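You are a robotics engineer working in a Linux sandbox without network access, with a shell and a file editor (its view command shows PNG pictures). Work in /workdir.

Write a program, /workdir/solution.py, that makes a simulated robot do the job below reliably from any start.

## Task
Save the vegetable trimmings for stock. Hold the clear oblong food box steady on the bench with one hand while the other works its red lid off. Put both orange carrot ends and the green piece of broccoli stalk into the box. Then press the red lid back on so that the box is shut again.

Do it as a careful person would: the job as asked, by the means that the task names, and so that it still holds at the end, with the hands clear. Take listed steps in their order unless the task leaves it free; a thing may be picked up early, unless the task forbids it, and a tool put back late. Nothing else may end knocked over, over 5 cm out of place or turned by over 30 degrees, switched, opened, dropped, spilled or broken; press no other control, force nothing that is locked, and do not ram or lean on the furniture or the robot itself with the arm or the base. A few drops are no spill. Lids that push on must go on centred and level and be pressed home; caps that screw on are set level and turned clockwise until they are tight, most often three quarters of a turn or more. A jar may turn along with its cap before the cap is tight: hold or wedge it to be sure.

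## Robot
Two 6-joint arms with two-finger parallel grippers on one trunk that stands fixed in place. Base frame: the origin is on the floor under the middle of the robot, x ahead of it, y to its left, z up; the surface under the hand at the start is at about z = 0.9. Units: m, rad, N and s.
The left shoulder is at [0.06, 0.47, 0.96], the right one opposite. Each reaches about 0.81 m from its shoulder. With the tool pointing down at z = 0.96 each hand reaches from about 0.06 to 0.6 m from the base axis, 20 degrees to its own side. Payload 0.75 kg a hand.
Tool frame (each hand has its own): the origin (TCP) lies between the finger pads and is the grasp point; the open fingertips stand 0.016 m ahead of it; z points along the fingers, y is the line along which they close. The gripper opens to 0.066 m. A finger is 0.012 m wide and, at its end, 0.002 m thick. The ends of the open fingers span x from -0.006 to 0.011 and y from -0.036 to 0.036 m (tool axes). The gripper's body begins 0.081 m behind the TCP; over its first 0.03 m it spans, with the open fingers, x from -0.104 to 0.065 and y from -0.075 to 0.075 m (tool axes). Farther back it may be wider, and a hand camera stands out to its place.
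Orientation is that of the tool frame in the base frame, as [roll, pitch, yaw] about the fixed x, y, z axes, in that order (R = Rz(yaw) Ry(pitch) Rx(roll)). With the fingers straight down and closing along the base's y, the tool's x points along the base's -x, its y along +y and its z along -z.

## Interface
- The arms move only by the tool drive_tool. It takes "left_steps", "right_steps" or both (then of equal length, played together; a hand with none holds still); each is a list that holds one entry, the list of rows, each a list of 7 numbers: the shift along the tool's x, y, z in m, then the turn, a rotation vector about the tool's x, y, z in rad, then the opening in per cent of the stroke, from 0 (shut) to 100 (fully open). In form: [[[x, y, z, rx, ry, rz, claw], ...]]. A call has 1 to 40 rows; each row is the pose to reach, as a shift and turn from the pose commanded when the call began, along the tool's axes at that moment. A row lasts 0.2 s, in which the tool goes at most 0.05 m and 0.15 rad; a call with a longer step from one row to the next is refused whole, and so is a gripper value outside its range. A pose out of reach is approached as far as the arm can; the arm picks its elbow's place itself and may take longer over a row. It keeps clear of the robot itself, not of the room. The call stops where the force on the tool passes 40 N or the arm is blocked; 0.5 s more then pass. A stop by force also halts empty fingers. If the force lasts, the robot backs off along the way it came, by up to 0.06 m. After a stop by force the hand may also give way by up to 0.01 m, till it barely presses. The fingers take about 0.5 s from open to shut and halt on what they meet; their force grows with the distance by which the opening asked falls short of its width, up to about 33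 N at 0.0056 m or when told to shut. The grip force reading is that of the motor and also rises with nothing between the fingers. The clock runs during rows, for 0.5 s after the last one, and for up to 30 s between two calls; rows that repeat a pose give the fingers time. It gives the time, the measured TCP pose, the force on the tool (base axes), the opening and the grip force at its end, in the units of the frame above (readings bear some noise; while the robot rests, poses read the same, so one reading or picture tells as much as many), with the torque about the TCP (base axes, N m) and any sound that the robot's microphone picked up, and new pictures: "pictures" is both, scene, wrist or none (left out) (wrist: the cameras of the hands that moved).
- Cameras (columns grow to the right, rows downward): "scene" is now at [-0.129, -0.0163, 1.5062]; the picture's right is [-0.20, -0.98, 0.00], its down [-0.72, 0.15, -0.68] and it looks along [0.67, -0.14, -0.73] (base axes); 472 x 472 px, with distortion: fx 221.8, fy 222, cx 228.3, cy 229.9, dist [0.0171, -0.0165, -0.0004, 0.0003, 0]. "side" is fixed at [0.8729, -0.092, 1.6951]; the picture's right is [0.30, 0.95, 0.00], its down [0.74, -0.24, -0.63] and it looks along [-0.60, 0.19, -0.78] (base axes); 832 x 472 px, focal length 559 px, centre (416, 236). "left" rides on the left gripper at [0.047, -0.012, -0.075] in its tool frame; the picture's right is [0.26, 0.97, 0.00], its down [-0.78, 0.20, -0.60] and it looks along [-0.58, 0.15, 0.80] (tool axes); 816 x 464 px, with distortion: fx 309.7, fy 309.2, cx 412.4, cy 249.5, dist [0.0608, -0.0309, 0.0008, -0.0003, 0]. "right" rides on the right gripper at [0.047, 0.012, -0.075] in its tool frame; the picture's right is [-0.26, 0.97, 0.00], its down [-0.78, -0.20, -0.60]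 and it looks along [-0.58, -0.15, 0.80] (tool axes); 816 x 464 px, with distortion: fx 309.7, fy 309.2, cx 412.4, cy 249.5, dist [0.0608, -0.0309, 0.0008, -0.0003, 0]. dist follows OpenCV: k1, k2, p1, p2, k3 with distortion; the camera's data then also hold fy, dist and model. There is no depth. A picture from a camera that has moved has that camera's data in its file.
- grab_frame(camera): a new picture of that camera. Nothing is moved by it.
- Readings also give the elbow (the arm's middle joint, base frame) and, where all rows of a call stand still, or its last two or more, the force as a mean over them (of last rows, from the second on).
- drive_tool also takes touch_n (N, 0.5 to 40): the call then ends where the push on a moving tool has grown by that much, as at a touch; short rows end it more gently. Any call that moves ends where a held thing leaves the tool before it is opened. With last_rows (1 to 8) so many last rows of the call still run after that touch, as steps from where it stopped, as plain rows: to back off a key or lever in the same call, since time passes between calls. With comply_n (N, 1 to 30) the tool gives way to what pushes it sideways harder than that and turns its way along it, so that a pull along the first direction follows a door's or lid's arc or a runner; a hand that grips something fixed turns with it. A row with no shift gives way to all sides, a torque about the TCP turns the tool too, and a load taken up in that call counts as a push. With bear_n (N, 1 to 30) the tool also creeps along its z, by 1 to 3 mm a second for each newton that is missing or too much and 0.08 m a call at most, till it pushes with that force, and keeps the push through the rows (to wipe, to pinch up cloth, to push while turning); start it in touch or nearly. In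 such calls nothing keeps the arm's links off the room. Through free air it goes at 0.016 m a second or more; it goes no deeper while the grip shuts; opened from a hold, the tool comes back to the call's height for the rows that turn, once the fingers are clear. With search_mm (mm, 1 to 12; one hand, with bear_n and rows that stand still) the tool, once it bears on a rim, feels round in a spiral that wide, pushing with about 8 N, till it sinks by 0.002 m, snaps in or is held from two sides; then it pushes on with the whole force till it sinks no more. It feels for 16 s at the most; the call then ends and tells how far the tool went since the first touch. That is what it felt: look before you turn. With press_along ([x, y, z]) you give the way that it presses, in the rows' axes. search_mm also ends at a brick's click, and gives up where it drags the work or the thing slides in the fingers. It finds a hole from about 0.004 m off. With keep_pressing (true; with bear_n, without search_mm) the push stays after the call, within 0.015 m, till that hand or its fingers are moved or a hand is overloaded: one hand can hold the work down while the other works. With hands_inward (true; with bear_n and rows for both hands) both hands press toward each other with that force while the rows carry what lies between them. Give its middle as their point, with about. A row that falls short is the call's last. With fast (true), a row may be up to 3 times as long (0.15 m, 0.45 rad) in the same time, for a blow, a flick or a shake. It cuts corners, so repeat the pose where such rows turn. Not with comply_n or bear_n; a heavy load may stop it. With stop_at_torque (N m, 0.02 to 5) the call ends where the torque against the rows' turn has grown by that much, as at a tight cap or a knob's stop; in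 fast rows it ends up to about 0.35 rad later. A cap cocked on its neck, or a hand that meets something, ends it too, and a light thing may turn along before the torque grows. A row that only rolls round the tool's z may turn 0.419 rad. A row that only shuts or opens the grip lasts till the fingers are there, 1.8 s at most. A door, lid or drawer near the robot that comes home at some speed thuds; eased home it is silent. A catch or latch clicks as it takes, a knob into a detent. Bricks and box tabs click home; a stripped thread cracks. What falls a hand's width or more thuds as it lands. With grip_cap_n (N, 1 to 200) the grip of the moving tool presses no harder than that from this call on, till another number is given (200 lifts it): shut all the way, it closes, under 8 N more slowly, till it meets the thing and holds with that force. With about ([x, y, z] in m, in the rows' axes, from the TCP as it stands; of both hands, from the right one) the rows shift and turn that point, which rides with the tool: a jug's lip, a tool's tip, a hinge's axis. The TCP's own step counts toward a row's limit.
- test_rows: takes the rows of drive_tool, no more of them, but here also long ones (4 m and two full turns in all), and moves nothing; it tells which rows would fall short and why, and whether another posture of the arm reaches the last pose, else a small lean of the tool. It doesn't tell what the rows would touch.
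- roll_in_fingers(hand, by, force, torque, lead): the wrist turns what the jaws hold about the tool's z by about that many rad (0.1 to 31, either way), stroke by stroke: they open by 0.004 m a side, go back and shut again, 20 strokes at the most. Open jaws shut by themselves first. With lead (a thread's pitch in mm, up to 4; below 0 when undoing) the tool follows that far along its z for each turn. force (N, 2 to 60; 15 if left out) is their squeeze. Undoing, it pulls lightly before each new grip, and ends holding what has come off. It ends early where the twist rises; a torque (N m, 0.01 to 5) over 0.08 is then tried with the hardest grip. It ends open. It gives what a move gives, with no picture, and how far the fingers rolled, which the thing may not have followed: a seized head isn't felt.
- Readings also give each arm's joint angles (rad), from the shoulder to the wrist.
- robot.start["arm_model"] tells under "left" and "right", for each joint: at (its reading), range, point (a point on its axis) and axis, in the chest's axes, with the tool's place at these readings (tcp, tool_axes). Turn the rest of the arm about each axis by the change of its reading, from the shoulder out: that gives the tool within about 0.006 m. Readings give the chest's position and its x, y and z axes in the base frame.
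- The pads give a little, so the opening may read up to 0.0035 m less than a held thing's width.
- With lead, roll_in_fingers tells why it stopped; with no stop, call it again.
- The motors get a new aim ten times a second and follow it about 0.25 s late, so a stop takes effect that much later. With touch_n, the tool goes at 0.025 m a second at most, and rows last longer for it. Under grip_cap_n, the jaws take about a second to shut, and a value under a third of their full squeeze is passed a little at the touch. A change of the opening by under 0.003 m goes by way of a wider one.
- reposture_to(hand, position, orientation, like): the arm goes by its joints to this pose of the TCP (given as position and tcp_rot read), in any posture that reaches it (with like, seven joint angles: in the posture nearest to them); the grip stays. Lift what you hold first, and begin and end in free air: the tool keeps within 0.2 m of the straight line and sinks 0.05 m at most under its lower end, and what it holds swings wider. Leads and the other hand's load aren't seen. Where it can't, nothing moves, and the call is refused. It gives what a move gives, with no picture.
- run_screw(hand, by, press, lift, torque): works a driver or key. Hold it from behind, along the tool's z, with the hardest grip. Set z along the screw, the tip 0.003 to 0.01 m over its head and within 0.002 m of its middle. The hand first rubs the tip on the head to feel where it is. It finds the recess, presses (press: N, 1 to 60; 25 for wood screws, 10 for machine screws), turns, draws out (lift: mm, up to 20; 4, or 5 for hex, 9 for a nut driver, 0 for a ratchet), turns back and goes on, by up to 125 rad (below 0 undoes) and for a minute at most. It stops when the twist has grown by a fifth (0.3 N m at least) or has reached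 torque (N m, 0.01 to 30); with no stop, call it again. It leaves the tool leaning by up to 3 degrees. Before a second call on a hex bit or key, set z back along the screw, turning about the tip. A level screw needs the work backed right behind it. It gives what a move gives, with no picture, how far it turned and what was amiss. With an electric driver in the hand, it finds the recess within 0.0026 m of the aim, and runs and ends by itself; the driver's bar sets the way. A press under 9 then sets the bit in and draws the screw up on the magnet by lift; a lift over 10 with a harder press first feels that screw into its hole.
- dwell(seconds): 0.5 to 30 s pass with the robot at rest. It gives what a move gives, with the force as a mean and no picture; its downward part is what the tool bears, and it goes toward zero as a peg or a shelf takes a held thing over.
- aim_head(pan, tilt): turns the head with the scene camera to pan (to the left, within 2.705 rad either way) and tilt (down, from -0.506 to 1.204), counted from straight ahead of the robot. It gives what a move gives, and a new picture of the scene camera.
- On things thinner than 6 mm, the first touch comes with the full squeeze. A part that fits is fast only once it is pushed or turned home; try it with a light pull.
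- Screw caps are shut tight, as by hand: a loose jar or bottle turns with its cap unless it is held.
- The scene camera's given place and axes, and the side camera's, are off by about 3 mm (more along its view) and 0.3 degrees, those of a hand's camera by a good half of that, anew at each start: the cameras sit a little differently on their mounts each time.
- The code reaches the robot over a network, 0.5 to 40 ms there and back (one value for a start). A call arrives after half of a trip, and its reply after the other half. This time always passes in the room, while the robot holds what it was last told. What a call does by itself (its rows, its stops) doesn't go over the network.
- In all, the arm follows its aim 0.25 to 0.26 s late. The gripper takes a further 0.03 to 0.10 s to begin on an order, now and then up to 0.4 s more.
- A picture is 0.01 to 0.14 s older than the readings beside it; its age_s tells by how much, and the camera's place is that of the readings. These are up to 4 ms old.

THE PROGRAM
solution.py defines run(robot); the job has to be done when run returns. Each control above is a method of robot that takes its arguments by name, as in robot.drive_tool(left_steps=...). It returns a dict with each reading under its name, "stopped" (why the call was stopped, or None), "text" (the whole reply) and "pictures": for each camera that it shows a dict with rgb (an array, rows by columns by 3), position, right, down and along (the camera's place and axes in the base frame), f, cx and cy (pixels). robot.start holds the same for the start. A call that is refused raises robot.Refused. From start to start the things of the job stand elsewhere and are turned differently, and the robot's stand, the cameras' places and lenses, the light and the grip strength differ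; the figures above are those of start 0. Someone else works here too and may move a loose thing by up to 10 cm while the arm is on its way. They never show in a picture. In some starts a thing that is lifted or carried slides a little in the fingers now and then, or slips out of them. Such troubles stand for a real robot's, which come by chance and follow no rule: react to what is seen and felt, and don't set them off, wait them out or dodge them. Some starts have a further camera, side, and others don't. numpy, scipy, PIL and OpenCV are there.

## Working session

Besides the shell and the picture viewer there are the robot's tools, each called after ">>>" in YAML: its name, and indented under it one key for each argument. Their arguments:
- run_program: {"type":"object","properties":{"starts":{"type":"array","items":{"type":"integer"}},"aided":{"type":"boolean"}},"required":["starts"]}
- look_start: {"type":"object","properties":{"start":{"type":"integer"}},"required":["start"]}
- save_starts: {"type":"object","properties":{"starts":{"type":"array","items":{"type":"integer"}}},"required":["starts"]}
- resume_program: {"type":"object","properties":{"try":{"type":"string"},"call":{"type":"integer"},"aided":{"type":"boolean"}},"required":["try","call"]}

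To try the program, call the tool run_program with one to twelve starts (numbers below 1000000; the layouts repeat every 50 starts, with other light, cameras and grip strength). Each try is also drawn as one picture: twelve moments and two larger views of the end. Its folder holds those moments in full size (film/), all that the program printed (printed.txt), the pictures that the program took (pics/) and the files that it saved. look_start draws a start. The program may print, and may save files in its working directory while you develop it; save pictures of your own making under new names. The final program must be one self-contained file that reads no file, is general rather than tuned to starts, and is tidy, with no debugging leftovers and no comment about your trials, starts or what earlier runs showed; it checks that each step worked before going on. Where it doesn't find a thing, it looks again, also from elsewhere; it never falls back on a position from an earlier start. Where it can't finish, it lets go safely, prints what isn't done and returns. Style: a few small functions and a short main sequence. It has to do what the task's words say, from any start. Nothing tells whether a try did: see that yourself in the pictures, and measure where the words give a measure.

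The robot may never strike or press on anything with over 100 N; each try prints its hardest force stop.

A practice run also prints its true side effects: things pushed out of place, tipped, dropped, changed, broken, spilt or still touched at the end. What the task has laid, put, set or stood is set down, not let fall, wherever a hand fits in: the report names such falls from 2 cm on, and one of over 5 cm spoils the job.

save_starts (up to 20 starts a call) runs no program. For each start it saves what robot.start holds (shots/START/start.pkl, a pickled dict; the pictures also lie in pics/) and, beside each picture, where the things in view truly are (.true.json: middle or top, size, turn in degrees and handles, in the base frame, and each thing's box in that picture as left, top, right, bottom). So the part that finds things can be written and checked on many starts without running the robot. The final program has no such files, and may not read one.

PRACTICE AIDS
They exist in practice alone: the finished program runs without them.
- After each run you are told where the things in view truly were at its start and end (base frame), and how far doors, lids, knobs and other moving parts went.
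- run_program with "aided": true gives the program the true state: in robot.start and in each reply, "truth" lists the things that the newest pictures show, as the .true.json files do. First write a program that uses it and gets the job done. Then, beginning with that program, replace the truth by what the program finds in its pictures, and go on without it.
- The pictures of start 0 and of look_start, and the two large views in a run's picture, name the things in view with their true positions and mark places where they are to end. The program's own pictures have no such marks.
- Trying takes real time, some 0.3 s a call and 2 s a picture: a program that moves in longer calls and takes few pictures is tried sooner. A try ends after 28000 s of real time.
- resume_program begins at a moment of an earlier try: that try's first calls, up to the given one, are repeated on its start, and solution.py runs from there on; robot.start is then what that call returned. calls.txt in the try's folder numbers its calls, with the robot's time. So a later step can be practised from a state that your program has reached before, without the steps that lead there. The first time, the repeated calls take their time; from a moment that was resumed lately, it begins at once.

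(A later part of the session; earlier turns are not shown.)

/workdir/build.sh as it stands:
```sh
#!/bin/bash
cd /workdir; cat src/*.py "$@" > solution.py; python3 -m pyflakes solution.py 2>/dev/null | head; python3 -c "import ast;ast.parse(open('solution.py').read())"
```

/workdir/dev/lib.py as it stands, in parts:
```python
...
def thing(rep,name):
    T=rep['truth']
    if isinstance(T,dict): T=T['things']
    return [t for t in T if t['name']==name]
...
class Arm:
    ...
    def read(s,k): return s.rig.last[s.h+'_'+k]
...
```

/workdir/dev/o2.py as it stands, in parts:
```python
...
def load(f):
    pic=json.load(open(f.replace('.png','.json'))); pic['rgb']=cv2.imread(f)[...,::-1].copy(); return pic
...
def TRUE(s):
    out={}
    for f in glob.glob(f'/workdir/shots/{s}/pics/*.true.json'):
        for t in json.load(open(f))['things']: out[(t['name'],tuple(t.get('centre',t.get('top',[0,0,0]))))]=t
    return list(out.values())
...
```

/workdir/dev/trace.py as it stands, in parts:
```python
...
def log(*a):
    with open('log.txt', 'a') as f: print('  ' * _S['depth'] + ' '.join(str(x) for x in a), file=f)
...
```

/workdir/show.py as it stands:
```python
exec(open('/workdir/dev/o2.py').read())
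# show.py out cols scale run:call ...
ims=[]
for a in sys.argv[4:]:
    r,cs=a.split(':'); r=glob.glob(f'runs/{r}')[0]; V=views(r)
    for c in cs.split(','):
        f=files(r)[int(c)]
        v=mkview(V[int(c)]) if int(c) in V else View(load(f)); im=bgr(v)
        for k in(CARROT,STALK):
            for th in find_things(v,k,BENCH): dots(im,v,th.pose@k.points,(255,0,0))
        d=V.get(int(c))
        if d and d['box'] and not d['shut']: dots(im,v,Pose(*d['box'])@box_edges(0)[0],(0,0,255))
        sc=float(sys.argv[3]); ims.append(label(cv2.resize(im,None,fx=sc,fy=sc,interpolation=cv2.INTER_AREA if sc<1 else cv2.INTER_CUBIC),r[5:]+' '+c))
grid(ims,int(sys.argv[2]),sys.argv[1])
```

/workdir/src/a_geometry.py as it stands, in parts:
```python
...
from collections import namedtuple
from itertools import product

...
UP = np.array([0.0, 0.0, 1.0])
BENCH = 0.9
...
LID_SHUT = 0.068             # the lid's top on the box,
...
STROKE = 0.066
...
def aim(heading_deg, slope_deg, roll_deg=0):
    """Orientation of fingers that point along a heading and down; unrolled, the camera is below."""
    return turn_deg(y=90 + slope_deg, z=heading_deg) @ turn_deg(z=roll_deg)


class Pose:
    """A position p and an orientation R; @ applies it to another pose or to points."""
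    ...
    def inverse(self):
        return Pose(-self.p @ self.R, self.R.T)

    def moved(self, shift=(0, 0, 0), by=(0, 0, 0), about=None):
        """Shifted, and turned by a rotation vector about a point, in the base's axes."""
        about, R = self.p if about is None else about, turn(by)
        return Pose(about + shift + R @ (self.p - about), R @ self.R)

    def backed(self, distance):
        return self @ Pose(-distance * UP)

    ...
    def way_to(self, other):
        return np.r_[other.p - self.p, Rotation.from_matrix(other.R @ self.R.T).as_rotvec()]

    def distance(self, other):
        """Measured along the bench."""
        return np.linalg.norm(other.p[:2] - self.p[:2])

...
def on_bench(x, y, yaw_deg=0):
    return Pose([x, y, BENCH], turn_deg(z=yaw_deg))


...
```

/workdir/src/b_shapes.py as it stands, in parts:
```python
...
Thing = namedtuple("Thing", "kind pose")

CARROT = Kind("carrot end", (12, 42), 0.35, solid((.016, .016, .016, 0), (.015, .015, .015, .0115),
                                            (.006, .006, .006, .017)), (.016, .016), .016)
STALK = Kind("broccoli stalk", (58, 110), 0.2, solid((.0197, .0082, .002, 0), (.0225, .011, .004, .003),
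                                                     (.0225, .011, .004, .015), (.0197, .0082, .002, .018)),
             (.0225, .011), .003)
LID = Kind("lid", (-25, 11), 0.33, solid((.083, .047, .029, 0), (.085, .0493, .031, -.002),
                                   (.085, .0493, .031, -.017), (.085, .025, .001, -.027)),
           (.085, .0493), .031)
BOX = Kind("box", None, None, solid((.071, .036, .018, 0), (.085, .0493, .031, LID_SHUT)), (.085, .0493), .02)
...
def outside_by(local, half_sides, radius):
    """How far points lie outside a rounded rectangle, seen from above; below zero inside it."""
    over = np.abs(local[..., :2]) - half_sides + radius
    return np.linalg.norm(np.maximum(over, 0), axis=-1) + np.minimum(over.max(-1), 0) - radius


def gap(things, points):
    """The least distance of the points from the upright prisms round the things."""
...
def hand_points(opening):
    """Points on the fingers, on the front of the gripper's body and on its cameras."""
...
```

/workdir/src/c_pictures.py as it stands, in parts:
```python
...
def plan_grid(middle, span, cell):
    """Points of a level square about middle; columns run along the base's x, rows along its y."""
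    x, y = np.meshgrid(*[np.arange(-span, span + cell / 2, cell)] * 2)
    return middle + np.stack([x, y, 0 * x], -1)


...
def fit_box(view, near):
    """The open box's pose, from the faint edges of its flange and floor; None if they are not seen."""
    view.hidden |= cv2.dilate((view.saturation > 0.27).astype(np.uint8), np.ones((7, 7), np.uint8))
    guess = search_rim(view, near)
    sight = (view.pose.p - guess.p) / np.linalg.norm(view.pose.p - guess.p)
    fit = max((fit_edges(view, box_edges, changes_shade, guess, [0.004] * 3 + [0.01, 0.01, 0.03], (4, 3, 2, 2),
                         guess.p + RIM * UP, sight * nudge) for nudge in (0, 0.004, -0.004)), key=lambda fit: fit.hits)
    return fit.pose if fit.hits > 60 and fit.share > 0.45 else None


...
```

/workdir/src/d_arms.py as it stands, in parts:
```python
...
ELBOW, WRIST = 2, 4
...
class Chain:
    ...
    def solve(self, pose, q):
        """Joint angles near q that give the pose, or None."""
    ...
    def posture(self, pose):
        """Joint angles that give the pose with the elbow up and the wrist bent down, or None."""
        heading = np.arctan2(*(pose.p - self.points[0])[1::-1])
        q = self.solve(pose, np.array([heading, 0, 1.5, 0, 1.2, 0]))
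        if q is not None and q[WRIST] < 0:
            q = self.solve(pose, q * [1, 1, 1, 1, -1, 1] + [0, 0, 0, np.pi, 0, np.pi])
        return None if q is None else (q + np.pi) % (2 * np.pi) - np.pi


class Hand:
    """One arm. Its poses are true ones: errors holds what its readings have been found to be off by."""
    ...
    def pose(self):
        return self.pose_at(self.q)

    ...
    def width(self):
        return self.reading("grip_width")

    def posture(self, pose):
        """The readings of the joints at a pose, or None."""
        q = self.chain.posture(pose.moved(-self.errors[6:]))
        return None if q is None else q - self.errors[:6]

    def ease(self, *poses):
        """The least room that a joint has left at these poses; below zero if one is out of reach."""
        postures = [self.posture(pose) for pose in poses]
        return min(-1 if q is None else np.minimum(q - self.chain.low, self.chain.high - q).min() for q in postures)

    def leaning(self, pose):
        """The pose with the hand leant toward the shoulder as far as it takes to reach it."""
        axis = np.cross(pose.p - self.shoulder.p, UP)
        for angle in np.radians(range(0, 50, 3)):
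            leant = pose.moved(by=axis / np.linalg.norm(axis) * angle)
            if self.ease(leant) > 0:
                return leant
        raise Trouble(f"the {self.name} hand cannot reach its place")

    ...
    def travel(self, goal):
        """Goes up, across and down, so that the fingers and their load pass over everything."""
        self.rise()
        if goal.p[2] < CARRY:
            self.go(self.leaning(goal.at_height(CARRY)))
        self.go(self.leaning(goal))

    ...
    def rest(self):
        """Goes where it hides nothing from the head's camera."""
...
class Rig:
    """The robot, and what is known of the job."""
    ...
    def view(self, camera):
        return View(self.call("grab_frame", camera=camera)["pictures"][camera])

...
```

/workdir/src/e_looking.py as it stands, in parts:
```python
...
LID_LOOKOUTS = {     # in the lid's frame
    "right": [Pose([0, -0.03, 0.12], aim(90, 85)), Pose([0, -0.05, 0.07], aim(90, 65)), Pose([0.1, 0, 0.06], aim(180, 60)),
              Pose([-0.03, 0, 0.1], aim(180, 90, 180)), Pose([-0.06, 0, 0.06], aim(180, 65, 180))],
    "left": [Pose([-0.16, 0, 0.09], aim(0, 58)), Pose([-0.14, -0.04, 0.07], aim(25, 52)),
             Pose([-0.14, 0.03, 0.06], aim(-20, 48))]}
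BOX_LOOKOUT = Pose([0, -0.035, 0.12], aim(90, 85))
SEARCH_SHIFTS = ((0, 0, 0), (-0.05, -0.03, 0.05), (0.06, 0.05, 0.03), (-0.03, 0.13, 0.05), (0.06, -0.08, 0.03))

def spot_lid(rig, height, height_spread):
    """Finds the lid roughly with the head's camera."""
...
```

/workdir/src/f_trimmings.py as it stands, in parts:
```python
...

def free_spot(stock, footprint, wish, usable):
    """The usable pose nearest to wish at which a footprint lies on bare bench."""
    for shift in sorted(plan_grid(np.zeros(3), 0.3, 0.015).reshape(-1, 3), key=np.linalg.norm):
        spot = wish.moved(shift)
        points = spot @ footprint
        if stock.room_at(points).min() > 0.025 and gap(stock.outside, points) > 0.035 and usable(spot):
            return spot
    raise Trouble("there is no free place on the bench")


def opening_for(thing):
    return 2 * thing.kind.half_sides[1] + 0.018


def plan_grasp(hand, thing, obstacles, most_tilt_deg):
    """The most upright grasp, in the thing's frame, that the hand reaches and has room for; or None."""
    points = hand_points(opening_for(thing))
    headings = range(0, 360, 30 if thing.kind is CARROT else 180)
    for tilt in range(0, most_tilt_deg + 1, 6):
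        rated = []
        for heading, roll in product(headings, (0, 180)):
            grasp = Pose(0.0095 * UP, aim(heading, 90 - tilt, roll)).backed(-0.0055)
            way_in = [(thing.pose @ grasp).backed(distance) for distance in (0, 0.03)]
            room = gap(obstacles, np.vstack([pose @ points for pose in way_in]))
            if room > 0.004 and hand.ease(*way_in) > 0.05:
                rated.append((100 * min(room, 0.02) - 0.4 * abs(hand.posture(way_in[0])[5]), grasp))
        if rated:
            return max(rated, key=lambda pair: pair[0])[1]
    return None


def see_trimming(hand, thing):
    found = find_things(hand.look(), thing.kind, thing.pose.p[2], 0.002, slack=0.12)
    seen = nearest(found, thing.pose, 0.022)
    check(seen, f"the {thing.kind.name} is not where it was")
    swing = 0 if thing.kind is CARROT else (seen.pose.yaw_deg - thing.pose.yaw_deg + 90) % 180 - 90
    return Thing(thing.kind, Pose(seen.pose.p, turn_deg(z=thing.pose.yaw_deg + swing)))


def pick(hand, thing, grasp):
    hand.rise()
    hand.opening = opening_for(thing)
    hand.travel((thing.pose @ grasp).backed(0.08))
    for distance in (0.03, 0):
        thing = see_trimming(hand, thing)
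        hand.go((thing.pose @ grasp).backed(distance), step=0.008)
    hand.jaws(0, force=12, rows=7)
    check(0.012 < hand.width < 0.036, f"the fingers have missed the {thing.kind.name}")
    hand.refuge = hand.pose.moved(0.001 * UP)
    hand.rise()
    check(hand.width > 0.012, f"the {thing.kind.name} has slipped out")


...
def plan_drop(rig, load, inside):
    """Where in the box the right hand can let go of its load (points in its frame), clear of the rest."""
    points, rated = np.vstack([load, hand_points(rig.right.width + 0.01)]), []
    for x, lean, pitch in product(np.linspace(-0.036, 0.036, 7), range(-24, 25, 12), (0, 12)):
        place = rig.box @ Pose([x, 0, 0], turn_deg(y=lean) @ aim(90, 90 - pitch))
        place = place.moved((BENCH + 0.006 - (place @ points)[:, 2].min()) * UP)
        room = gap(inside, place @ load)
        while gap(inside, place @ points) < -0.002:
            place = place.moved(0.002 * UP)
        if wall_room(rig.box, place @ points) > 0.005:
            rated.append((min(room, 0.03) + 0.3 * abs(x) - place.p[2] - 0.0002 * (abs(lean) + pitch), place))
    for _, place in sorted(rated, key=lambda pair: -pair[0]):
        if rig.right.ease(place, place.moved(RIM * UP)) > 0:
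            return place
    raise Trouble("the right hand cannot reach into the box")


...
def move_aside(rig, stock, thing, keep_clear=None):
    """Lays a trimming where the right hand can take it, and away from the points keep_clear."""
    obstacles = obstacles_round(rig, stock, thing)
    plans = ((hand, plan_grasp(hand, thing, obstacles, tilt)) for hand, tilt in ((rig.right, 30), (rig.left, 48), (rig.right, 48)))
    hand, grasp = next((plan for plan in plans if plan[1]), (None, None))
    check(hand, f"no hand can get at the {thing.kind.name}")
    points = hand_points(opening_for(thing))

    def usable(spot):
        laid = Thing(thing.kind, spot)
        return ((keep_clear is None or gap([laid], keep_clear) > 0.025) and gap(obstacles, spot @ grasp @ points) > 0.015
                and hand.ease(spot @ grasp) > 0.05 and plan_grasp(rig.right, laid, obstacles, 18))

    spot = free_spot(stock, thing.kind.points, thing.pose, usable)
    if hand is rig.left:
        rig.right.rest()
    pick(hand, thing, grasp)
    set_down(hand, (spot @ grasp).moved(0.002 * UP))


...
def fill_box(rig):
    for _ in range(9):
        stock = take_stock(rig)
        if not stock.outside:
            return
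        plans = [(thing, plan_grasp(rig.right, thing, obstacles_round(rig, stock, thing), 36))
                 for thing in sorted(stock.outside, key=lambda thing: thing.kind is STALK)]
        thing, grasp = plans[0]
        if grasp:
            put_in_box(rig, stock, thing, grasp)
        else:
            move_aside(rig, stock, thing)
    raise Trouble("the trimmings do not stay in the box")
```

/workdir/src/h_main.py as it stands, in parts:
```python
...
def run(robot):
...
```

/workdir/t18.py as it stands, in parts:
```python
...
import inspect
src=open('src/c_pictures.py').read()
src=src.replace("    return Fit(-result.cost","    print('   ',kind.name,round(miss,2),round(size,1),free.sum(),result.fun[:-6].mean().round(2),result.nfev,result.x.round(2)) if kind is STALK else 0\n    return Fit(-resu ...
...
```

View /workdir/v/a.png

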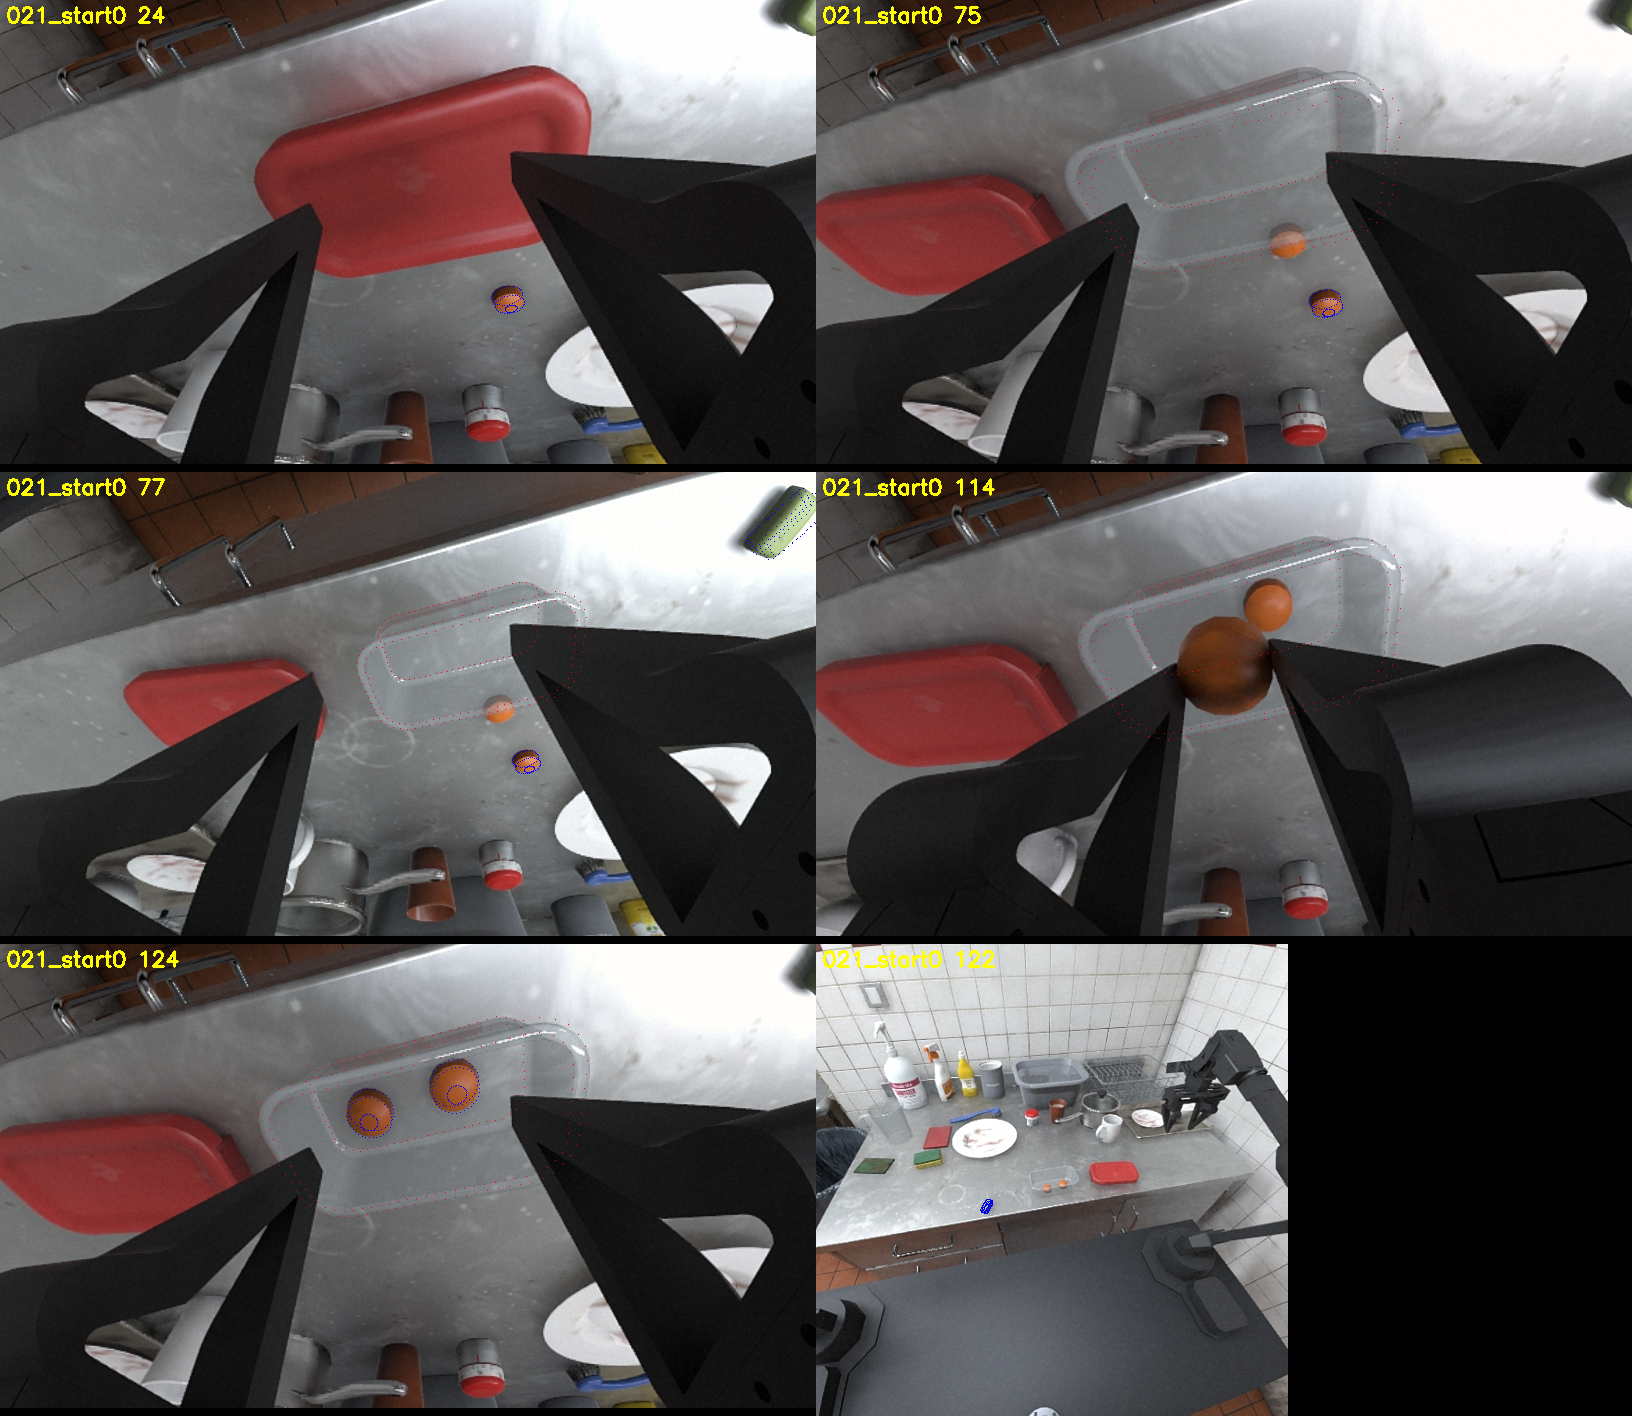

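```bash
cd /workdir && python3 - <<'EOF'
def sub(p,*pairs):
    s=open(p).read()
    for a,b in pairs:
        assert a in s,(p,a)
        s=s.replace(a,b)
    open(p,'w').write(s)
sub('src/c_pictures.py',("""    view.hidden |= cv2.dilate((view.saturation > 0.27).astype(np.uint8), np.ones((7, 7), np.uint8))
""","""    view = copy(view)
    view.hidden = view.hidden | cv2.dilate((view.saturation > 0.27).astype(np.uint8), np.ones((7, 7), np.uint8))
"""))
sub('src/a_geometry.py',("from itertools","from copy import copy\nfrom itertools"))
sub('src/b_shapes.py',("(12, 42), 0.35,","(12, 42), 0.25,"))
sub('src/d_arms.py',("""the hand leant toward the shoulder as far as it takes to reach it.""","""the hand leant toward the shoulder, or away, as far as it takes to reach it."""),
 ("np.radians(range(0, 50, 3))","np.radians(sorted(range(-21, 50, 3), key=abs))"))
sub('src/e_looking.py',("Pose([0, -0.035, 0.12], aim(90, 85))\nSEARCH","Pose([0, -0.018, 0.115], aim(90, 88))\nSEARCH"))
sub('src/f_trimmings.py',("""def free_spot(stock, footprint, wish, usable):
    \"\"\"The usable pose nearest to wish at which a footprint lies on bare bench.\"\"\"
    for shift in sorted(plan_grid(np.zeros(3), 0.3, 0.015).reshape(-1, 3), key=np.linalg.norm):
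        spot = wish.moved(shift)
""","""def free_spot(stock, footprint, wish, usable, swings_deg=(0,)):
    \"\"\"The usable pose nearest to wish at which a footprint lies on bare bench.\"\"\"
    shifts = sorted(plan_grid(np.zeros(3), 0.3, 0.015).reshape(-1, 3), key=np.linalg.norm)
    for shift, swing in product(shifts, np.radians(swings_deg)):
        spot = wish.moved(shift, swing * UP)
"""),("plan_grasp(rig.right, laid, obstacles, 18))","plan_grasp(rig.right, laid, obstacles, 24))"),
("thing.pose, usable)","thing.pose, usable, (0, 45, -45, 90, -90))"),("BENCH + 0.006 -","BENCH + 0.007 -"))
EOF
cat > dev/mock.py <<'EOF'
# kinematic mock of the robot and of perception, for planning/reach checks
exec(open('/workdir/dev/o2.py').read())
import io,contextlib
class W: pass
class Ref(Exception): pass
class MockRobot:
    Refused=Ref
    def __init__(s,st): s.start={k:v for k,v in st.items()}
def setup(s,box=None,veg=None):
    st=pickle.load(open(f'/workdir/shots/{s}/start.pkl','rb')); T=TRUE(s); c=[t for t in T if t['name']=='lid'][0]['centre']
    W.origin=on_bench(c[0],c[1],-90); W.box=W.origin if box is None else box(W.origin); W.lid=W.box.moved(LID_SHUT*UP)
    W.veg=[[k,on_bench(*t['centre'][:2],t['yaw'])] for k in(CARROT,STALK) for t in T if t['name']==k.name]
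    if veg: veg(W.veg)
    W.held={}; W.width={'left':STROKE,'right':STROKE}; W.notes=[]; W.moves=0; W.shut=True; W.rows=0; W.minq5=9; W.low=9; W.picks=[]
    return MockRobot(st)
def fixed_room(points):
    l=W.origin.inverse()@points; p=l[...,:2]
    d=[p[...,1]+0.11,np.linalg.norm(p-[-0.22,0.315],axis=-1)-0.135,np.linalg.norm(p-[0.29,0.22],axis=-1)-0.06,0.33-p[...,1],np.linalg.norm(p-[-0.44,0.225],axis=-1)-0.06]
    for k,P in [(BOX,W.box),(LID,W.lid)]+W.veg: d.append(outside_by(P.inverse()@points,k.half_sides,k.radius)-0.004)
    if W.shut: d.append(outside_by(W.box.inverse()@points-[0,0.055,0],LID.half_sides,LID.radius)-0.01)
    return np.min(d,0)
bench_room=lambda v,m: fixed_room
Rig.view=lambda s,c: c
Hand.look=lambda s: s.name
Hand.learn_errors=lambda s,a,b: 0
Hand.width=property(lambda s: W.width[s.name])
def calibrate(rig):
    lid=spot_lid(rig,LID_SHUT,0.001)
    for hand in (rig.right,rig.left):
        for l in LID_LOOKOUTS[hand.name]: hand.travel(lid@l)
        hand.rest()
fit_lid=lambda *a,**k: W.lid
fit_box=lambda *a,**k: W.box
def find_things(v,kind,*a,**k): return [Thing(LID,W.lid)] if kind is LID else [Thing(kk,P) for kk,P in W.veg if kk is kind]
def drive(s,poses,**o):
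    if 'grip_cap_n' in o or s.opening>W.width[s.name]+1e-6 or s.name not in W.held and s.opening>0.0516 or s.name not in W.held and s.opening!=0.0515:
        P=s.pose; w=s.opening
        if s.name in W.held and w>W.width[s.name]:
            i=W.held.pop(s.name)[0]
            if isinstance(i,int): p=W.veg[i][1]; W.veg[i][1]=on_bench(*p.p[:2],p.yaw_deg)
            if i=='lid' and W.lid.p[2]>0.95: W.lid=W.box.moved(LID_SHUT*UP); W.shut=s.rig.shut=True
        elif s.name in W.held: w=W.width[s.name]
        elif 'grip_cap_n' in o and w==0.0515: w=0.063; W.held[s.name]=('box',None)
        elif 'grip_cap_n' in o and w==0:
            for i,(k,Q) in enumerate(W.veg):
                if np.linalg.norm(Q.p-P.p)<0.012: W.held[s.name]=(i,P.inverse()@Q); w=2*k.half_sides[1]; W.picks.append(s.name[0]+k.name[0]+'%d'%np.degrees(np.arccos(min(1,-P.R[2,2]))).round())
            if s.name not in W.held: W.held[s.name]=('lid',P.inverse()@W.lid); w=0.011
        W.width[s.name]=w
    for b,a in zip([s.command]+poses,poses):
        way=b.way_to(a); n=1+int(max(np.linalg.norm(way[:3])/0.042,np.linalg.norm(way[3:])/0.13))
        for i in range(n):
            q=s.chain.solve(b.moved(*np.split(way*(i+1)/n,2)),s.q); W.rows+=1
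            if q is None: W.notes.append('noIK '+s.name); continue
            if np.abs(q-s.q).max()>0.45: W.notes.append('jump %s %s'%(s.name,(q-s.q).round(2)))
            if q[4]<0.07: W.notes.append('singular %s %s'%(s.name,q.round(2)))
            s.q=q; P=s.pose; pts=P@hand_points(W.width[s.name]); h=W.held.get(s.name,(None,))[0]
            if pts[:,2].min()<BENCH: W.notes.append('bench %s %.3f'%(s.name,pts[:,2].min()))
            if gap([Thing(*v) for j,v in enumerate(W.veg) if np.linalg.norm(v[1].p-P.p)>0.025 and j!=h and v[1].distance(W.box)>0.06],pts)<0: W.notes.append('veg '+s.name)
            lb=W.origin.inverse()@pts
            if ((np.linalg.norm(lb[:,:2]-[0.29,0.22],axis=1)<0.06)&(lb[:,2]<0.1)).any(): W.notes.append('mug')
            if ((np.linalg.norm(lb[:,:2]-[-0.22,0.315],axis=1)<0.135)&(lb[:,2]<0.026)).any(): W.notes.append('plate')
    s.command=poses[-1]; W.moves+=1
    if s.name in W.held:
        i,rel=W.held[s.name]
        if isinstance(i,int): W.veg[i][1]=s.pose@rel
        if i=='lid':
            W.lid=s.pose@rel
            if W.lid.p[2]>0.972: W.shut=s.rig.shut=False
Hand.drive=drive
DEAD_BAND=DEAD_BAND*0
def trial(s,**k):
    r=setup(s,**k); out=io.StringIO(); t=time.time()
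    with contextlib.redirect_stdout(out): run(r)
    L=out.getvalue().strip().split('\n'); notes=list(dict.fromkeys(n[:14] for n in W.notes))
    return '%s %s picks=%s rows=%d %s %s %.0fs'%(s,'OK' if 'is shut' in L[-1] else 'FAIL',W.picks,W.rows,notes or '',list(dict.fromkeys(L[:-1])) or '',time.time()-t)
if __name__=='__main__':
    from multiprocessing import Pool
    with Pool(os.cpu_count()) as p:
        for l in p.imap(trial,[int(a) for a in sys.argv[1:]] or range(35)): print(l,flush=True)
EOF
nproc; export OMP_NUM_THREADS=1; time python3 dev/mock.py
```

```text
2
0 OK picks=['rc0', 'rc12', 'lb0', 'rb0'] rows=976   7s
1 OK picks=['rc0', 'rc18', 'rb0'] rows=836   5s
2 OK picks=['rb0', 'rc0', 'rc0', 'rb0'] rows=943   3s
3 OK picks=['rc6', 'rc6', 'rc36', 'lb0', 'rb18'] rows=1164   15s
4 OK picks=['rc18', 'rc30', 'lb6', 'rb24'] rows=1031   19s
5 OK picks=['rc0', 'rc0', 'rc6', 'lb0', 'rb18'] rows=1066   6s
6 OK picks=['rc0', 'rc24', 'rb0'] rows=885   6s
7 OK picks=['rc0', 'rc0', 'rc24', 'lb0', 'rb24'] rows=1066   12s
8 OK picks=['rc0', 'rc24', 'rb24'] rows=866   7s
9 OK picks=['rc0', 'rc0', 'rc6', 'rc0', 'rb18'] rows=1050   5s
10 FAIL picks=['rc12', 'rc18'] rows=752  ['fill_box: no hand can get at the broccoli stalk'] 6s
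11 OK picks=['rc0', 'rc18', 'rb0'] rows=834   5s
12 OK picks=['rb18', 'rc12', 'lc6', 'rc24', 'rb0'] rows=1138   24s
13 OK picks=['rb0', 'rc0', 'rc0', 'rb0'] rows=918   3s
14 OK picks=['rc6', 'rc36', 'lb0', 'rb18'] rows=1123   11s
15 OK picks=['rc6', 'rc36', 'lb0', 'rb24'] rows=938   12s
16 OK picks=['rc24', 'rc18', 'rb24'] rows=904   8s
17 OK picks=['rb0', 'rc0', 'rc18', 'rb0'] rows=933   6s
18 OK picks=['rb0', 'rc0', 'rc0', 'rb0'] rows=929   3s
19 OK picks=['rc0', 'rc12', 'rb12'] rows=867   5s
20 OK picks=['rc6', 'rc0', 'rc6', 'lb0', 'rb24'] rows=1169   12s
21 OK picks=['rc0', 'rc24', 'rb36'] rows=934   7s
22 OK picks=['rc0', 'rc0', 'rc0', 'rb0'] rows=931   7s
23 OK picks=['rc0', 'rc0', 'rc0', 'rb0'] rows=913   3s
24 OK picks=['rc0', 'rc12', 'rb0'] rows=858   4s
25 OK picks=['rc6', 'rc0', 'rc6', 'rb24'] rows=949   6s
26 OK picks=['rc0', 'rc18', 'rb0'] rows=882   5s
27 OK picks=['rc0', 'rc0', 'rb0'] rows=868   2s
28 OK picks=['rc0', 'rc6', 'rc6', 'rb0'] rows=927   4s
29 OK picks=['rc0', 'rc36', 'rb36'] rows=880   9s
30 OK picks=['rc0', 'rc18', 'rb6'] rows=858   6s
31 OK picks=['rc12', 'rc36', 'rb30'] rows=930   10s
32 OK picks=['rc0', 'rc0', 'rb0'] rows=854   2s
33 OK picks=['rc0', 'rc6', 'rc0', 'lb0', 'rb24'] rows=1159   23s
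34 OK picks=['rc12', 'rc0', 'rc18', 'lb0', 'rb6'] rows=1030   10s
real	2m22.200s
user	4m35.194s
sys	0m0.256s
```

```bash
cd /workdir && cat > dev/sub.py <<'EOF'
def sub(p,*pairs):
    s=open(p).read()
    for a,b in pairs:
        assert a in s,(p,a)
        s=s.replace(a,b)
    open(p,'w').write(s)
def between(p,a,b,new):
    s=open(p).read(); i=s.index(a); j=s.index(b,i) if b else len(s)
    open(p,'w').write(s[:i]+new+s[j:])
EOF
python3 - <<'EOF'
exec(open('dev/sub.py').read())
sub('src/d_arms.py',("""        heading = np.arctan2(*(pose.p - self.points[0])[1::-1])
""","""        shoulder, elbow, wrist = self.points[[1, ELBOW, WRIST]]
        stretch = np.linalg.norm(pose @ (self.tips.inverse() @ wrist) - shoulder)
        if stretch > np.linalg.norm(elbow - shoulder) + np.linalg.norm(wrist - elbow) - 0.002:
            return None
        heading = np.arctan2(*(pose.p - shoulder)[1::-1])
"""))
between('src/f_trimmings.py','def opening_for','def see_trimming','''def width_in(thing, grasp):
    return np.ptp((grasp.inverse() @ thing.kind.points)[:, 1])


def plan_grasp(hand, thing, obstacles, most_tilt_deg):
    """The most upright grasp, in the thing's frame, that the hand reaches and has room for; or None."""
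    ways = [range(0, 360, 30)] if thing.kind is CARROT else [(0, 180), (90, 270)]
    for headings, tilt in product(ways, range(0, most_tilt_deg + 1, 6)):
        rated = []
        for heading, roll in product(headings, (0, 180)):
            grasp = Pose(0.0095 * UP, aim(heading, 90 - tilt, roll)).backed(-0.0055)
            way_in = [(thing.pose @ grasp).backed(distance) for distance in (0, 0.03)]
            points = hand_points(width_in(thing, grasp) + PLAY)
            room = gap(obstacles, np.vstack([pose @ points for pose in way_in]))
            if room > 0.004 and hand.ease(*way_in) > 0.05:
                rated.append((100 * min(room, 0.02) - 0.4 * abs(hand.posture(way_in[0])[-1]), grasp))
        if rated:
            return max(rated, key=lambda pair: pair[0])[1]
    return None


''')
sub('src/f_trimmings.py',("def free_spot","PLAY = 0.018     # the jaws open this much wider than what they take\n\n\ndef free_spot"),
("hand.opening = opening_for(thing)","hand.opening = width_in(thing, grasp) + PLAY"),("hand_points(opening_for(thing))","hand_points(width_in(thing, grasp) + PLAY)"),
("0.012 < hand.width < 0.036","0.012 < hand.width < width_in(thing, grasp) + 0.005"),
("""        thing, grasp = plans[0]
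""","""        thing, grasp = next((plan for plan in plans if plan[1]), plans[0])
"""))
EOF
export OMP_NUM_THREADS=1; python3 dev/mock.py 10 4 12 33 20 3; ./build.sh dev/trace.py
```

```text
10 OK picks=['rc12', 'rc18', 'rb0'] rows=889   3s
4 OK picks=['rc18', 'rc30', 'lb6', 'rb24'] rows=980   3s
12 OK picks=['rb18', 'rc12', 'rb0', 'lc6', 'rc24'] rows=1134   5s
33 OK picks=['rc0', 'rc6', 'rc0', 'lb0', 'rb24'] rows=1137   5s
20 OK picks=['rc6', 'rc0', 'rc6', 'lb0', 'rb18'] rows=1133   3s
3 OK picks=['rc6', 'rc6', 'rc36', 'rb30'] rows=1026   3s
```

>>> run_program:
  starts: [0,2,3,10]
  aided: true

```text
start 0: the program ran to its end; ended at 370 s after 264 calls; force stops 0; side effects: none; picture: runs/022_start0/film.png
truly, at the start (base frame, m): food box middle [0.36, -0.142, 0.93], turned -90.0 degrees; carrot end middle [0.446, -0.118, 0.908], turned -151.0 degrees; broccoli stalk middle [0.321, 0.084, 0.909], turned -32.0 degrees; carrot end middle [0.54, -0.091, 0.908], turned 0.0 degrees; lid middle [0.36, -0.142, 0.959], turned -90.0 degrees; worn scouring pad middle [0.6, 0.5, 0.905]; sponge middle [0.585, 0.298, 0.916]; coffee mug middle [0.58, -0.431, 0.947], turned 110.0 degrees
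truly, at the end (base frame, m): food box middle [0.369, -0.152, 0.93], turned -89.0 degrees; carrot end middle [0.368, -0.129, 0.912], turned -158.0 degrees; broccoli stalk middle [0.364, -0.173, 0.923], turned -93.0 degrees; carrot end middle [0.368, -0.194, 0.912], turned -32.0 degrees; coffee mug middle [0.58, -0.431, 0.947], turned 110.0 degrees; lid middle [0.369, -0.152, 0.961], turned -89.0 degrees; worn scouring pad middle [0.6, 0.5, 0.905]; sponge middle [0.585, 0.298, 0.916]
truly, parts that move: dial turns from 0 (shut) to 355 (open) degrees: 0 at the start, 0 to 0 on the way, 0 at the end; top drawer slides from 0 (shut) to 420 (open) mm: 0 at the start, 0 to 0 on the way, 0 at the end; left cupboard door turns from 0 (shut) to 95 (open) degrees: 0 at the start, 0 to 0 on the way, 0 at the end; middle drawer slides from 0 (shut) to 420 (open) mm: 0 at the start, 0 to 0 on the way, 0 at the end
shut_box: the fingers have missed the lid's rim
shut_box: the fingers have missed the lid's rim
shut_box: the fingers have missed the lid's rim
The trimmings are in the box and the box is shut.

start 2: the program ran to its end; ended at 517 s after 330 calls; force stops 0; side effects: none; picture: runs/022_start2/film.png
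truly, at the start (base frame, m): food box middle [0.31, -0.251, 0.93], turned -90.0 degrees; carrot end middle [0.444, -0.256, 0.908], turned 0.0 degrees; broccoli stalk middle [0.266, -0.058, 0.909], turned -110.0 degrees; carrot end middle [0.507, -0.222, 0.908], turned -153.0 degrees; lid middle [0.31, -0.251, 0.959], turned -90.0 degrees; coffee mug middle [0.53, -0.541, 0.947], turned 110.0 degrees; worn scouring pad middle [0.55, 0.4, 0.905]; saucepan lid middle [0.682, -0.562, 1.015], turned 115.0 degrees; saucepan middle [0.647, -0.487, 0.949], turned 115.0 degrees; sponge middle [0.535, 0.189, 0.916]
truly, at the end (base frame, m): food box middle [0.322, -0.261, 0.93], turned -94.0 degrees; carrot end middle [0.321, -0.237, 0.912], turned -24.0 degrees; broccoli stalk middle [0.318, -0.271, 0.913], turned 177.0 degrees; carrot end middle [0.318, -0.302, 0.912], turned 174.0 degrees; lid middle [0.332, -0.476, 0.918], turned -82.0 degrees; coffee mug middle [0.53, -0.541, 0.947], turned 110.0 degrees; worn scouring pad middle [0.55, 0.4, 0.905]; saucepan lid middle [0.682, -0.562, 1.015], turned 115.0 degrees; saucepan middle [0.647, -0.487, 0.949], turned 115.0 degrees; sponge middle [0.535, 0.189, 0.916]
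truly, parts that move: dial turns from 0 (shut) to 355 (open) degrees: 0 at the start, 0 to 0 on the way, 0 at the end; top drawer slides from 0 (shut) to 420 (open) mm: 0 at the start, 0 to 0 on the way, 0 at the end; middle drawer slides from 0 (shut) to 420 (open) mm: 0 at the start, 0 to 0 on the way, 0 at the end; left cupboard door turns from 0 (shut) to 95 (open) degrees: 0 at the start, 0 to 0 on the way, 0 at the end
find_box: the views of the lid do not agree
shut_box: the fingers have missed the lid's rim
shut_box: the fingers have missed the lid's rim
shut_box: the fingers have missed the lid's rim
shut_box: the fingers have missed the lid's rim
shut_box: the lid has not gone over the rim
shut_box: the fingers have missed the lid's rim
Not done: press the lid on

start 3: the program ran to its end; ended at 441 s after 296 calls; force stops 0; side effects: none; picture: runs/022_start3/film.png
truly, at the start (base frame, m): food box middle [0.31, -0.129, 0.93], turned -90.0 degrees; carrot end middle [0.347, 0.041, 0.908], turned -99.0 degrees; broccoli stalk middle [0.371, 0.127, 0.909], turned 137.0 degrees; carrot end middle [0.456, 0.108, 0.908], turned 74.0 degrees; lid middle [0.31, -0.129, 0.959], turned -90.0 degrees; sponge middle [0.535, 0.311, 0.916]; dirty plate middle [0.625, 0.091, 0.912], turned -90.0 degrees; top drawer middle [0.393, 0.262, 0.741], slid to 0.0 (shut 0.0, open 0.42)
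truly, at the end (base frame, m): food box middle [0.314, -0.14, 0.93], turned -89.0 degrees; carrot end middle [0.296, -0.096, 0.912], turned -174.0 degrees; broccoli stalk middle [0.303, -0.14, 0.913], turned 91.0 degrees; carrot end middle [0.322, -0.185, 0.912], turned -141.0 degrees; coffee mug middle [0.53, -0.419, 0.947], turned 110.0 degrees; worn scouring pad middle [0.55, 0.45, 0.905]; lid middle [0.314, -0.14, 0.961], turned -89.0 degrees; sponge middle [0.535, 0.311, 0.916]; saucepan lid middle [0.682, -0.439, 1.015], turned 115.0 degrees; saucepan middle [0.647, -0.364, 0.949], turned 115.0 degrees
truly, parts that move: top drawer slides from 0 (shut) to 420 (open) mm: 0 at the start, 0 to 0 on the way, 0 at the end; dial turns from 0 (shut) to 355 (open) degrees: 0 at the start, 0 to 0 on the way, 0 at the end; left cupboard door turns from 0 (shut) to 95 (open) degrees: 0 at the start, 0 to 0 on the way, 0 at the end; middle drawer slides from 0 (shut) to 420 (open) mm: 0 at the start, 0 to 0 on the way, 0 at the end
open_box: the carrot end is not where it was
shut_box: the fingers have missed the lid's rim
shut_box: the fingers have missed the lid's rim
shut_box: the fingers have missed the lid's rim
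shut_box: the fingers have missed the lid's rim
The trimmings are in the box and the box is shut.

start 10: the program ran to its end; ended at 343 s after 229 calls; force stops 0; side effects: none; picture: runs/022_start10/film.png
truly, at the start (base frame, m): food box middle [0.324, -0.15, 0.93], turned -90.0 degrees; carrot end middle [0.457, -0.029, 0.908], turned 36.0 degrees; broccoli stalk middle [0.354, -0.021, 0.909], turned 176.0 degrees; carrot end middle [0.359, 0.069, 0.908], turned 176.0 degrees; lid middle [0.324, -0.15, 0.959], turned -90.0 degrees; sponge middle [0.549, 0.29, 0.916]; coffee mug middle [0.544, -0.44, 0.947], turned 110.0 degrees; dirty plate middle [0.639, 0.07, 0.912], turned -90.0 degrees
truly, at the end (base frame, m): food box middle [0.329, -0.161, 0.93], turned -88.0 degrees; carrot end middle [0.325, -0.138, 0.912], turned 4.0 degrees; broccoli stalk middle [0.348, -0.182, 0.915], turned 108.0 degrees; carrot end middle [0.32, -0.197, 0.912], turned 102.0 degrees; coffee mug middle [0.544, -0.44, 0.947], turned 110.0 degrees; lid middle [0.329, -0.161, 0.961], turned -87.0 degrees; worn scouring pad middle [0.55, 0.45, 0.905]; sponge middle [0.549, 0.29, 0.916]; saucepan lid middle [0.696, -0.46, 1.015], turned 115.0 degrees
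truly, parts that move: dial turns from 0 (shut) to 355 (open) degrees: 0 at the start, 0 to 0 on the way, 0 at the end; top drawer slides from 0 (shut) to 420 (open) mm: 0 at the start, 0 to 0 on the way, 0 at the end; left cupboard door turns from 0 (shut) to 95 (open) degrees: 0 at the start, 0 to 0 on the way, 0 at the end; middle drawer slides from 0 (shut) to 420 (open) mm: 0 at the start, 0 to 0 on the way, 0 at the end
shut_box: the fingers have missed the lid's rim
shut_box: the fingers have missed the lid's rim
The trimmings are in the box and the box is shut.
```

```bash
cd /workdir; cat > L.sh <<'EOF'
#!/bin/bash
# L.sh run from-regex nlines
sed -E 's/ +/ /g; s/\[ /[/g; s/ q \[[^]]*\]//; /\] look /d' runs/$1/log.txt | awk -v p="$2" '$0~p{f=1} f' | head -${3:-60} | cut -c1-${4:-190}
EOF
chmod +x L.sh; ./L.sh 022_start10 "shut_box" 130
```

```text
> shut_box 
 > take_loose_lid_off 
 = spot_lid [330.5 -384.1 927.2] y-90.1 t0.0 
 = fit_lid [331.5 -385.7 926.2] y-89.6 t1.3 
 > seat_lid 
 = spot_lid [330.4 -384. 927.2] y-90.1 t0.0 
 = fit_lid [331.6 -385.5 926.3] y-89.7 t1.4 
 = fit_box [321.8 -151.4 899.3] y-87.6 t0.4 
 > pinch_lid right, 1, 0.03
 = fit_lid [331.3 -385.8 926.6] y-89.8 t1.2 
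 [146] go right [288. -363. 959.] off [1.5 0. -1.5] [0.1 0.3 -0.1] w 0.03
 = fit_lid [331.4 -385.9 926.7] y-89.8 t1.1 
 [148] go right [288. -354. 939.] off [0.2 -0.8 -0.8] [0. -0.2 0.1] w 0.03
 = fit_lid [331.5 -386. 927.1] y-89.6 t1.1 
 [150] go right [288. -347. 923.] off [1. 0.8 2.7] [0. -0.1 -0. ] w 0.0298
 [151] jaws right 0 {'force': 5, 'rows': 8} -> 0.0 0.2
 [152] jaws right 0 {} -> 0.0 0.4
 !! TROUBLE the fingers have missed the lid's rim
> let_go 
 [153] jaws right 0.009 {} -> 0.008 0.1
 [154] go right [289. -366. 969.] off [-1.5 0.7 0.8] [-0.1 -0.4 0.1] w 0.008
 [157] jaws left 0.0749 {} -> 0.0659 0.1
> shut_box 
 > take_loose_lid_off 
 [158] TRUE foo [320 -154 930] y-89 t0 | car [317 -131 912] y2 t0 | bro [340 -175 915] y107 t90 | car [311 -189 912] y101 t0 | lid [324 -387 918] y-88 t0
 = spot_lid [327.5 -382.3 927.9] y-87.6 t0.0 
 = fit_lid [329.4 -384. 926.4] y-87.6 t1.4 
 > seat_lid 
 = spot_lid [327.8 -382.6 927.2] y-87.8 t0.0 
 = fit_lid [329.2 -383.8 926.3] y-87.6 t1.4 
 = fit_box [321.8 -151.6 899.2] y-87.7 t0.1 
 > pinch_lid right, 1, 0.03
 = fit_lid [328.9 -384.2 926.7] y-87.8 t1.3 
 [169] go right [285. -363. 959.] off [-0.8 0.7 0.6] [0.2 0.2 0.1] w 0.03
 = fit_lid [329.4 -384.4 926.8] y-87.7 t0.9 
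 [171] go right [285. -354. 939.] off [0.7 0. 0.2] [0.1 -0.2 0. ] w 0.03
 = fit_lid [329.5 -384.5 927.3] y-87.6 t0.9 
 [173] go right [284. -347. 923.] off [1.7 -0.5 2. ] [0.2 -0.4 -0.2] w 0.0295
 [174] jaws right 0 {'force': 5, 'rows': 8} -> 0.0 8.0
 [175] jaws right 0 {} -> 0.0 8.5
 !! TROUBLE the fingers have missed the lid's rim
> let_go 
 [176] jaws right 0.009 {} -> 0.008 0.4
 [177] go right [286. -367. 968.] off [0.1 -0.5 0.7] [-0.2 -0.4 -0.1] w 0.008
 [180] jaws left 0.0749 {} -> 0.0659 0.1
> shut_box 
 > take_loose_lid_off 
 [181] TRUE foo [320 -154 930] y-89 t0 | car [317 -131 912] y2 t0 | bro [340 -175 915] y107 t90 | car [311 -189 912] y101 t0 | lid [331 -386 918] y-88 t0
 = spot_lid [332.6 -379.7 930.3] y-87.6 t0.0 
 = fit_lid [336.6 -382.9 926. ] y-87.8 t1.3 
 > seat_lid 
 = spot_lid [333.2 -380.1 929.3] y-87.8 t0.0 
 = fit_lid [336.6 -382.6 926.6] y-87.8 t1.3 
 = fit_box [322.5 -151.5 898.5] y-87.7 t0.2 
 > pinch_lid right, 1, 0.03
 = fit_lid [336.1 -382.9 926.7] y-87.9 t1.2 
 [192] go right [292. -362. 959.] off [1.1 0. -0.8] [-0.1 0. 0.1] w 0.03
 = fit_lid [336.4 -383.6 926.7] y-87.7 t0.9 
 [194] go right [292. -354. 939.] off [-1.2 0.6 -0.3] [-0.2 0.3 0.1] w 0.03
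 = fit_lid [336.4 -383.6 927.2] y-87.7 t0.9 
 [196] go right [291. -346. 923.] off [2. 0.6 2.5] [0.3 -0.4 -0.2] w 0.0295
 [197] jaws right 0 {'force': 5, 'rows': 8} -> 0.0197 3.2
 [198] jaws right 0 {} -> 0.0106 33.6
 [200] TRUE foo [320 -154 930] y-89 t0 | car [317 -131 912] y2 t0 | bro [340 -175 915] y107 t90 | car [311 -189 912] y101 t0 | lid [334 -383 1000] y-89 t3
 = fit_lid [338.2 -381.3 1008.9] y-88.3 t1.2 
 = grip_on_lid [-39.7 -43.7 -2.5] y-179.6 t25.7 
 [203] TRUE foo [320 -154 930] y-89 t0 | car [317 -131 912] y2 t0 | bro [340 -175 915] y107 t90 | car [311 -189 912] y101 t0 | lid [310 -143 1002] y-88 t9
 = fit_lid [312.8 -139.1 1011.2] y-86.8 t8.2 
 = grip_on_lid [-39.1 -43.3 -0.7] y-179.9 t23.6 
 [205] go right [268. -105. 978.] off [-0.1 0.4 0.9] [-0.1 -0.4 0.3] w 0.0106
 [206] go right [269. -118. 978.] off [0.6 1.3 2. ] [0.2 -0.2 0.3] w 0.0106
 [207] go right [269. -122. 973.] off [0.7 0.9 2.7] [-0.2 -0.2 0.1] w 0.0106
 [208] go right [284. -122. 973.] off [0.6 1.1 1.1] [0.4 -0.5 -0. ] w 0.0106
 [209] go right [288. -122. 970.] off [-0.9 0.1 0.1] [-0.1 0.1 0.4] w 0.0106
 [210] go right [288. -122. 967.] off [1.2 1.1 2.5] [0.2 -0.1 -0.1] w 0.0106
 [211] TRUE foo [330 -162 930] y-89 t0 | car [326 -138 912] y3 t0 | bro [349 -182 915] y107 t90 | car [321 -197 912] y101 t0 | lid [330 -161 961] y-89 t1
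 = fit_lid [333.9 -158. 970.3] y-87.8 t0.3 
 = is_home 
 [212] ** ['heard: snap']
 [212] jaws right 0.0196 {} -> 0.0197 0.3
 [213] go right [290. -141. 1015.] off [0.5 -1.6 0.7] [0. -0.3 0. ] w 0.0197
 > press_lid 
 [215] TRUE foo [328 -162 930] y-87 t0 | car [324 -139 912] y4 t0 | bro [348 -182 915] y108 t90 | car [320 -198 912] y102 t0 | lid [328 -162 961] y-87 t0
 = fit_lid [331.3 -159.2 969.9] y-86.5 t0.2 
 [216] go right [331. -159. 991.] off [0.4 1.3 1.7] [0. -0. 0.5] w 0.0
 = fit_lid [331.4 -159.8 970.1] y-86.7 t0.7 
 [218] go right [331. -160. 967.] off [0.1 0. 0.4] [-0.1 0. -0.1] w 0.0
 [219] shove [331.8 -159.6 966.6] y-176.8 t0.6 [4.5, 6.8, 16.4] 0.0659
 [220] shove [332. -159.4 966.6] y-176.8 t0.9 [3.9, 5.9, 19.3] 0.0659
 [221] shove [332.2 -159.3 966.6] y-176.9 t1.3 [4.1, 6.1, 23.0] 0.0659
 [222] shove [332.3 -159.1 966.1] y-176.9 t1.7 [3.0, 4.9, 25.4] 0.0659
 [223] go right [332. -159. 996.] off [0. -0.8 -1.4] [-0. 0.4 -0.3] w 0.0
 [226] TRUE foo [329 -161 930] y-88 t0 | car [325 -138 912] y4 t0 | bro [348 -182 915] y108 t90 | car [320 -197 912] y102 t0 | lid [329 -161 961] y-87 t0
 = fit_lid [332.2 -158.5 969.7] y-86.7 t0.4 
 = is_home 
> let_go 
 [227] jaws right 0.0749 {} -> 0.0659 0.0
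 [229] jaws left 0.0749 {} -> 0.0659 0.1
```

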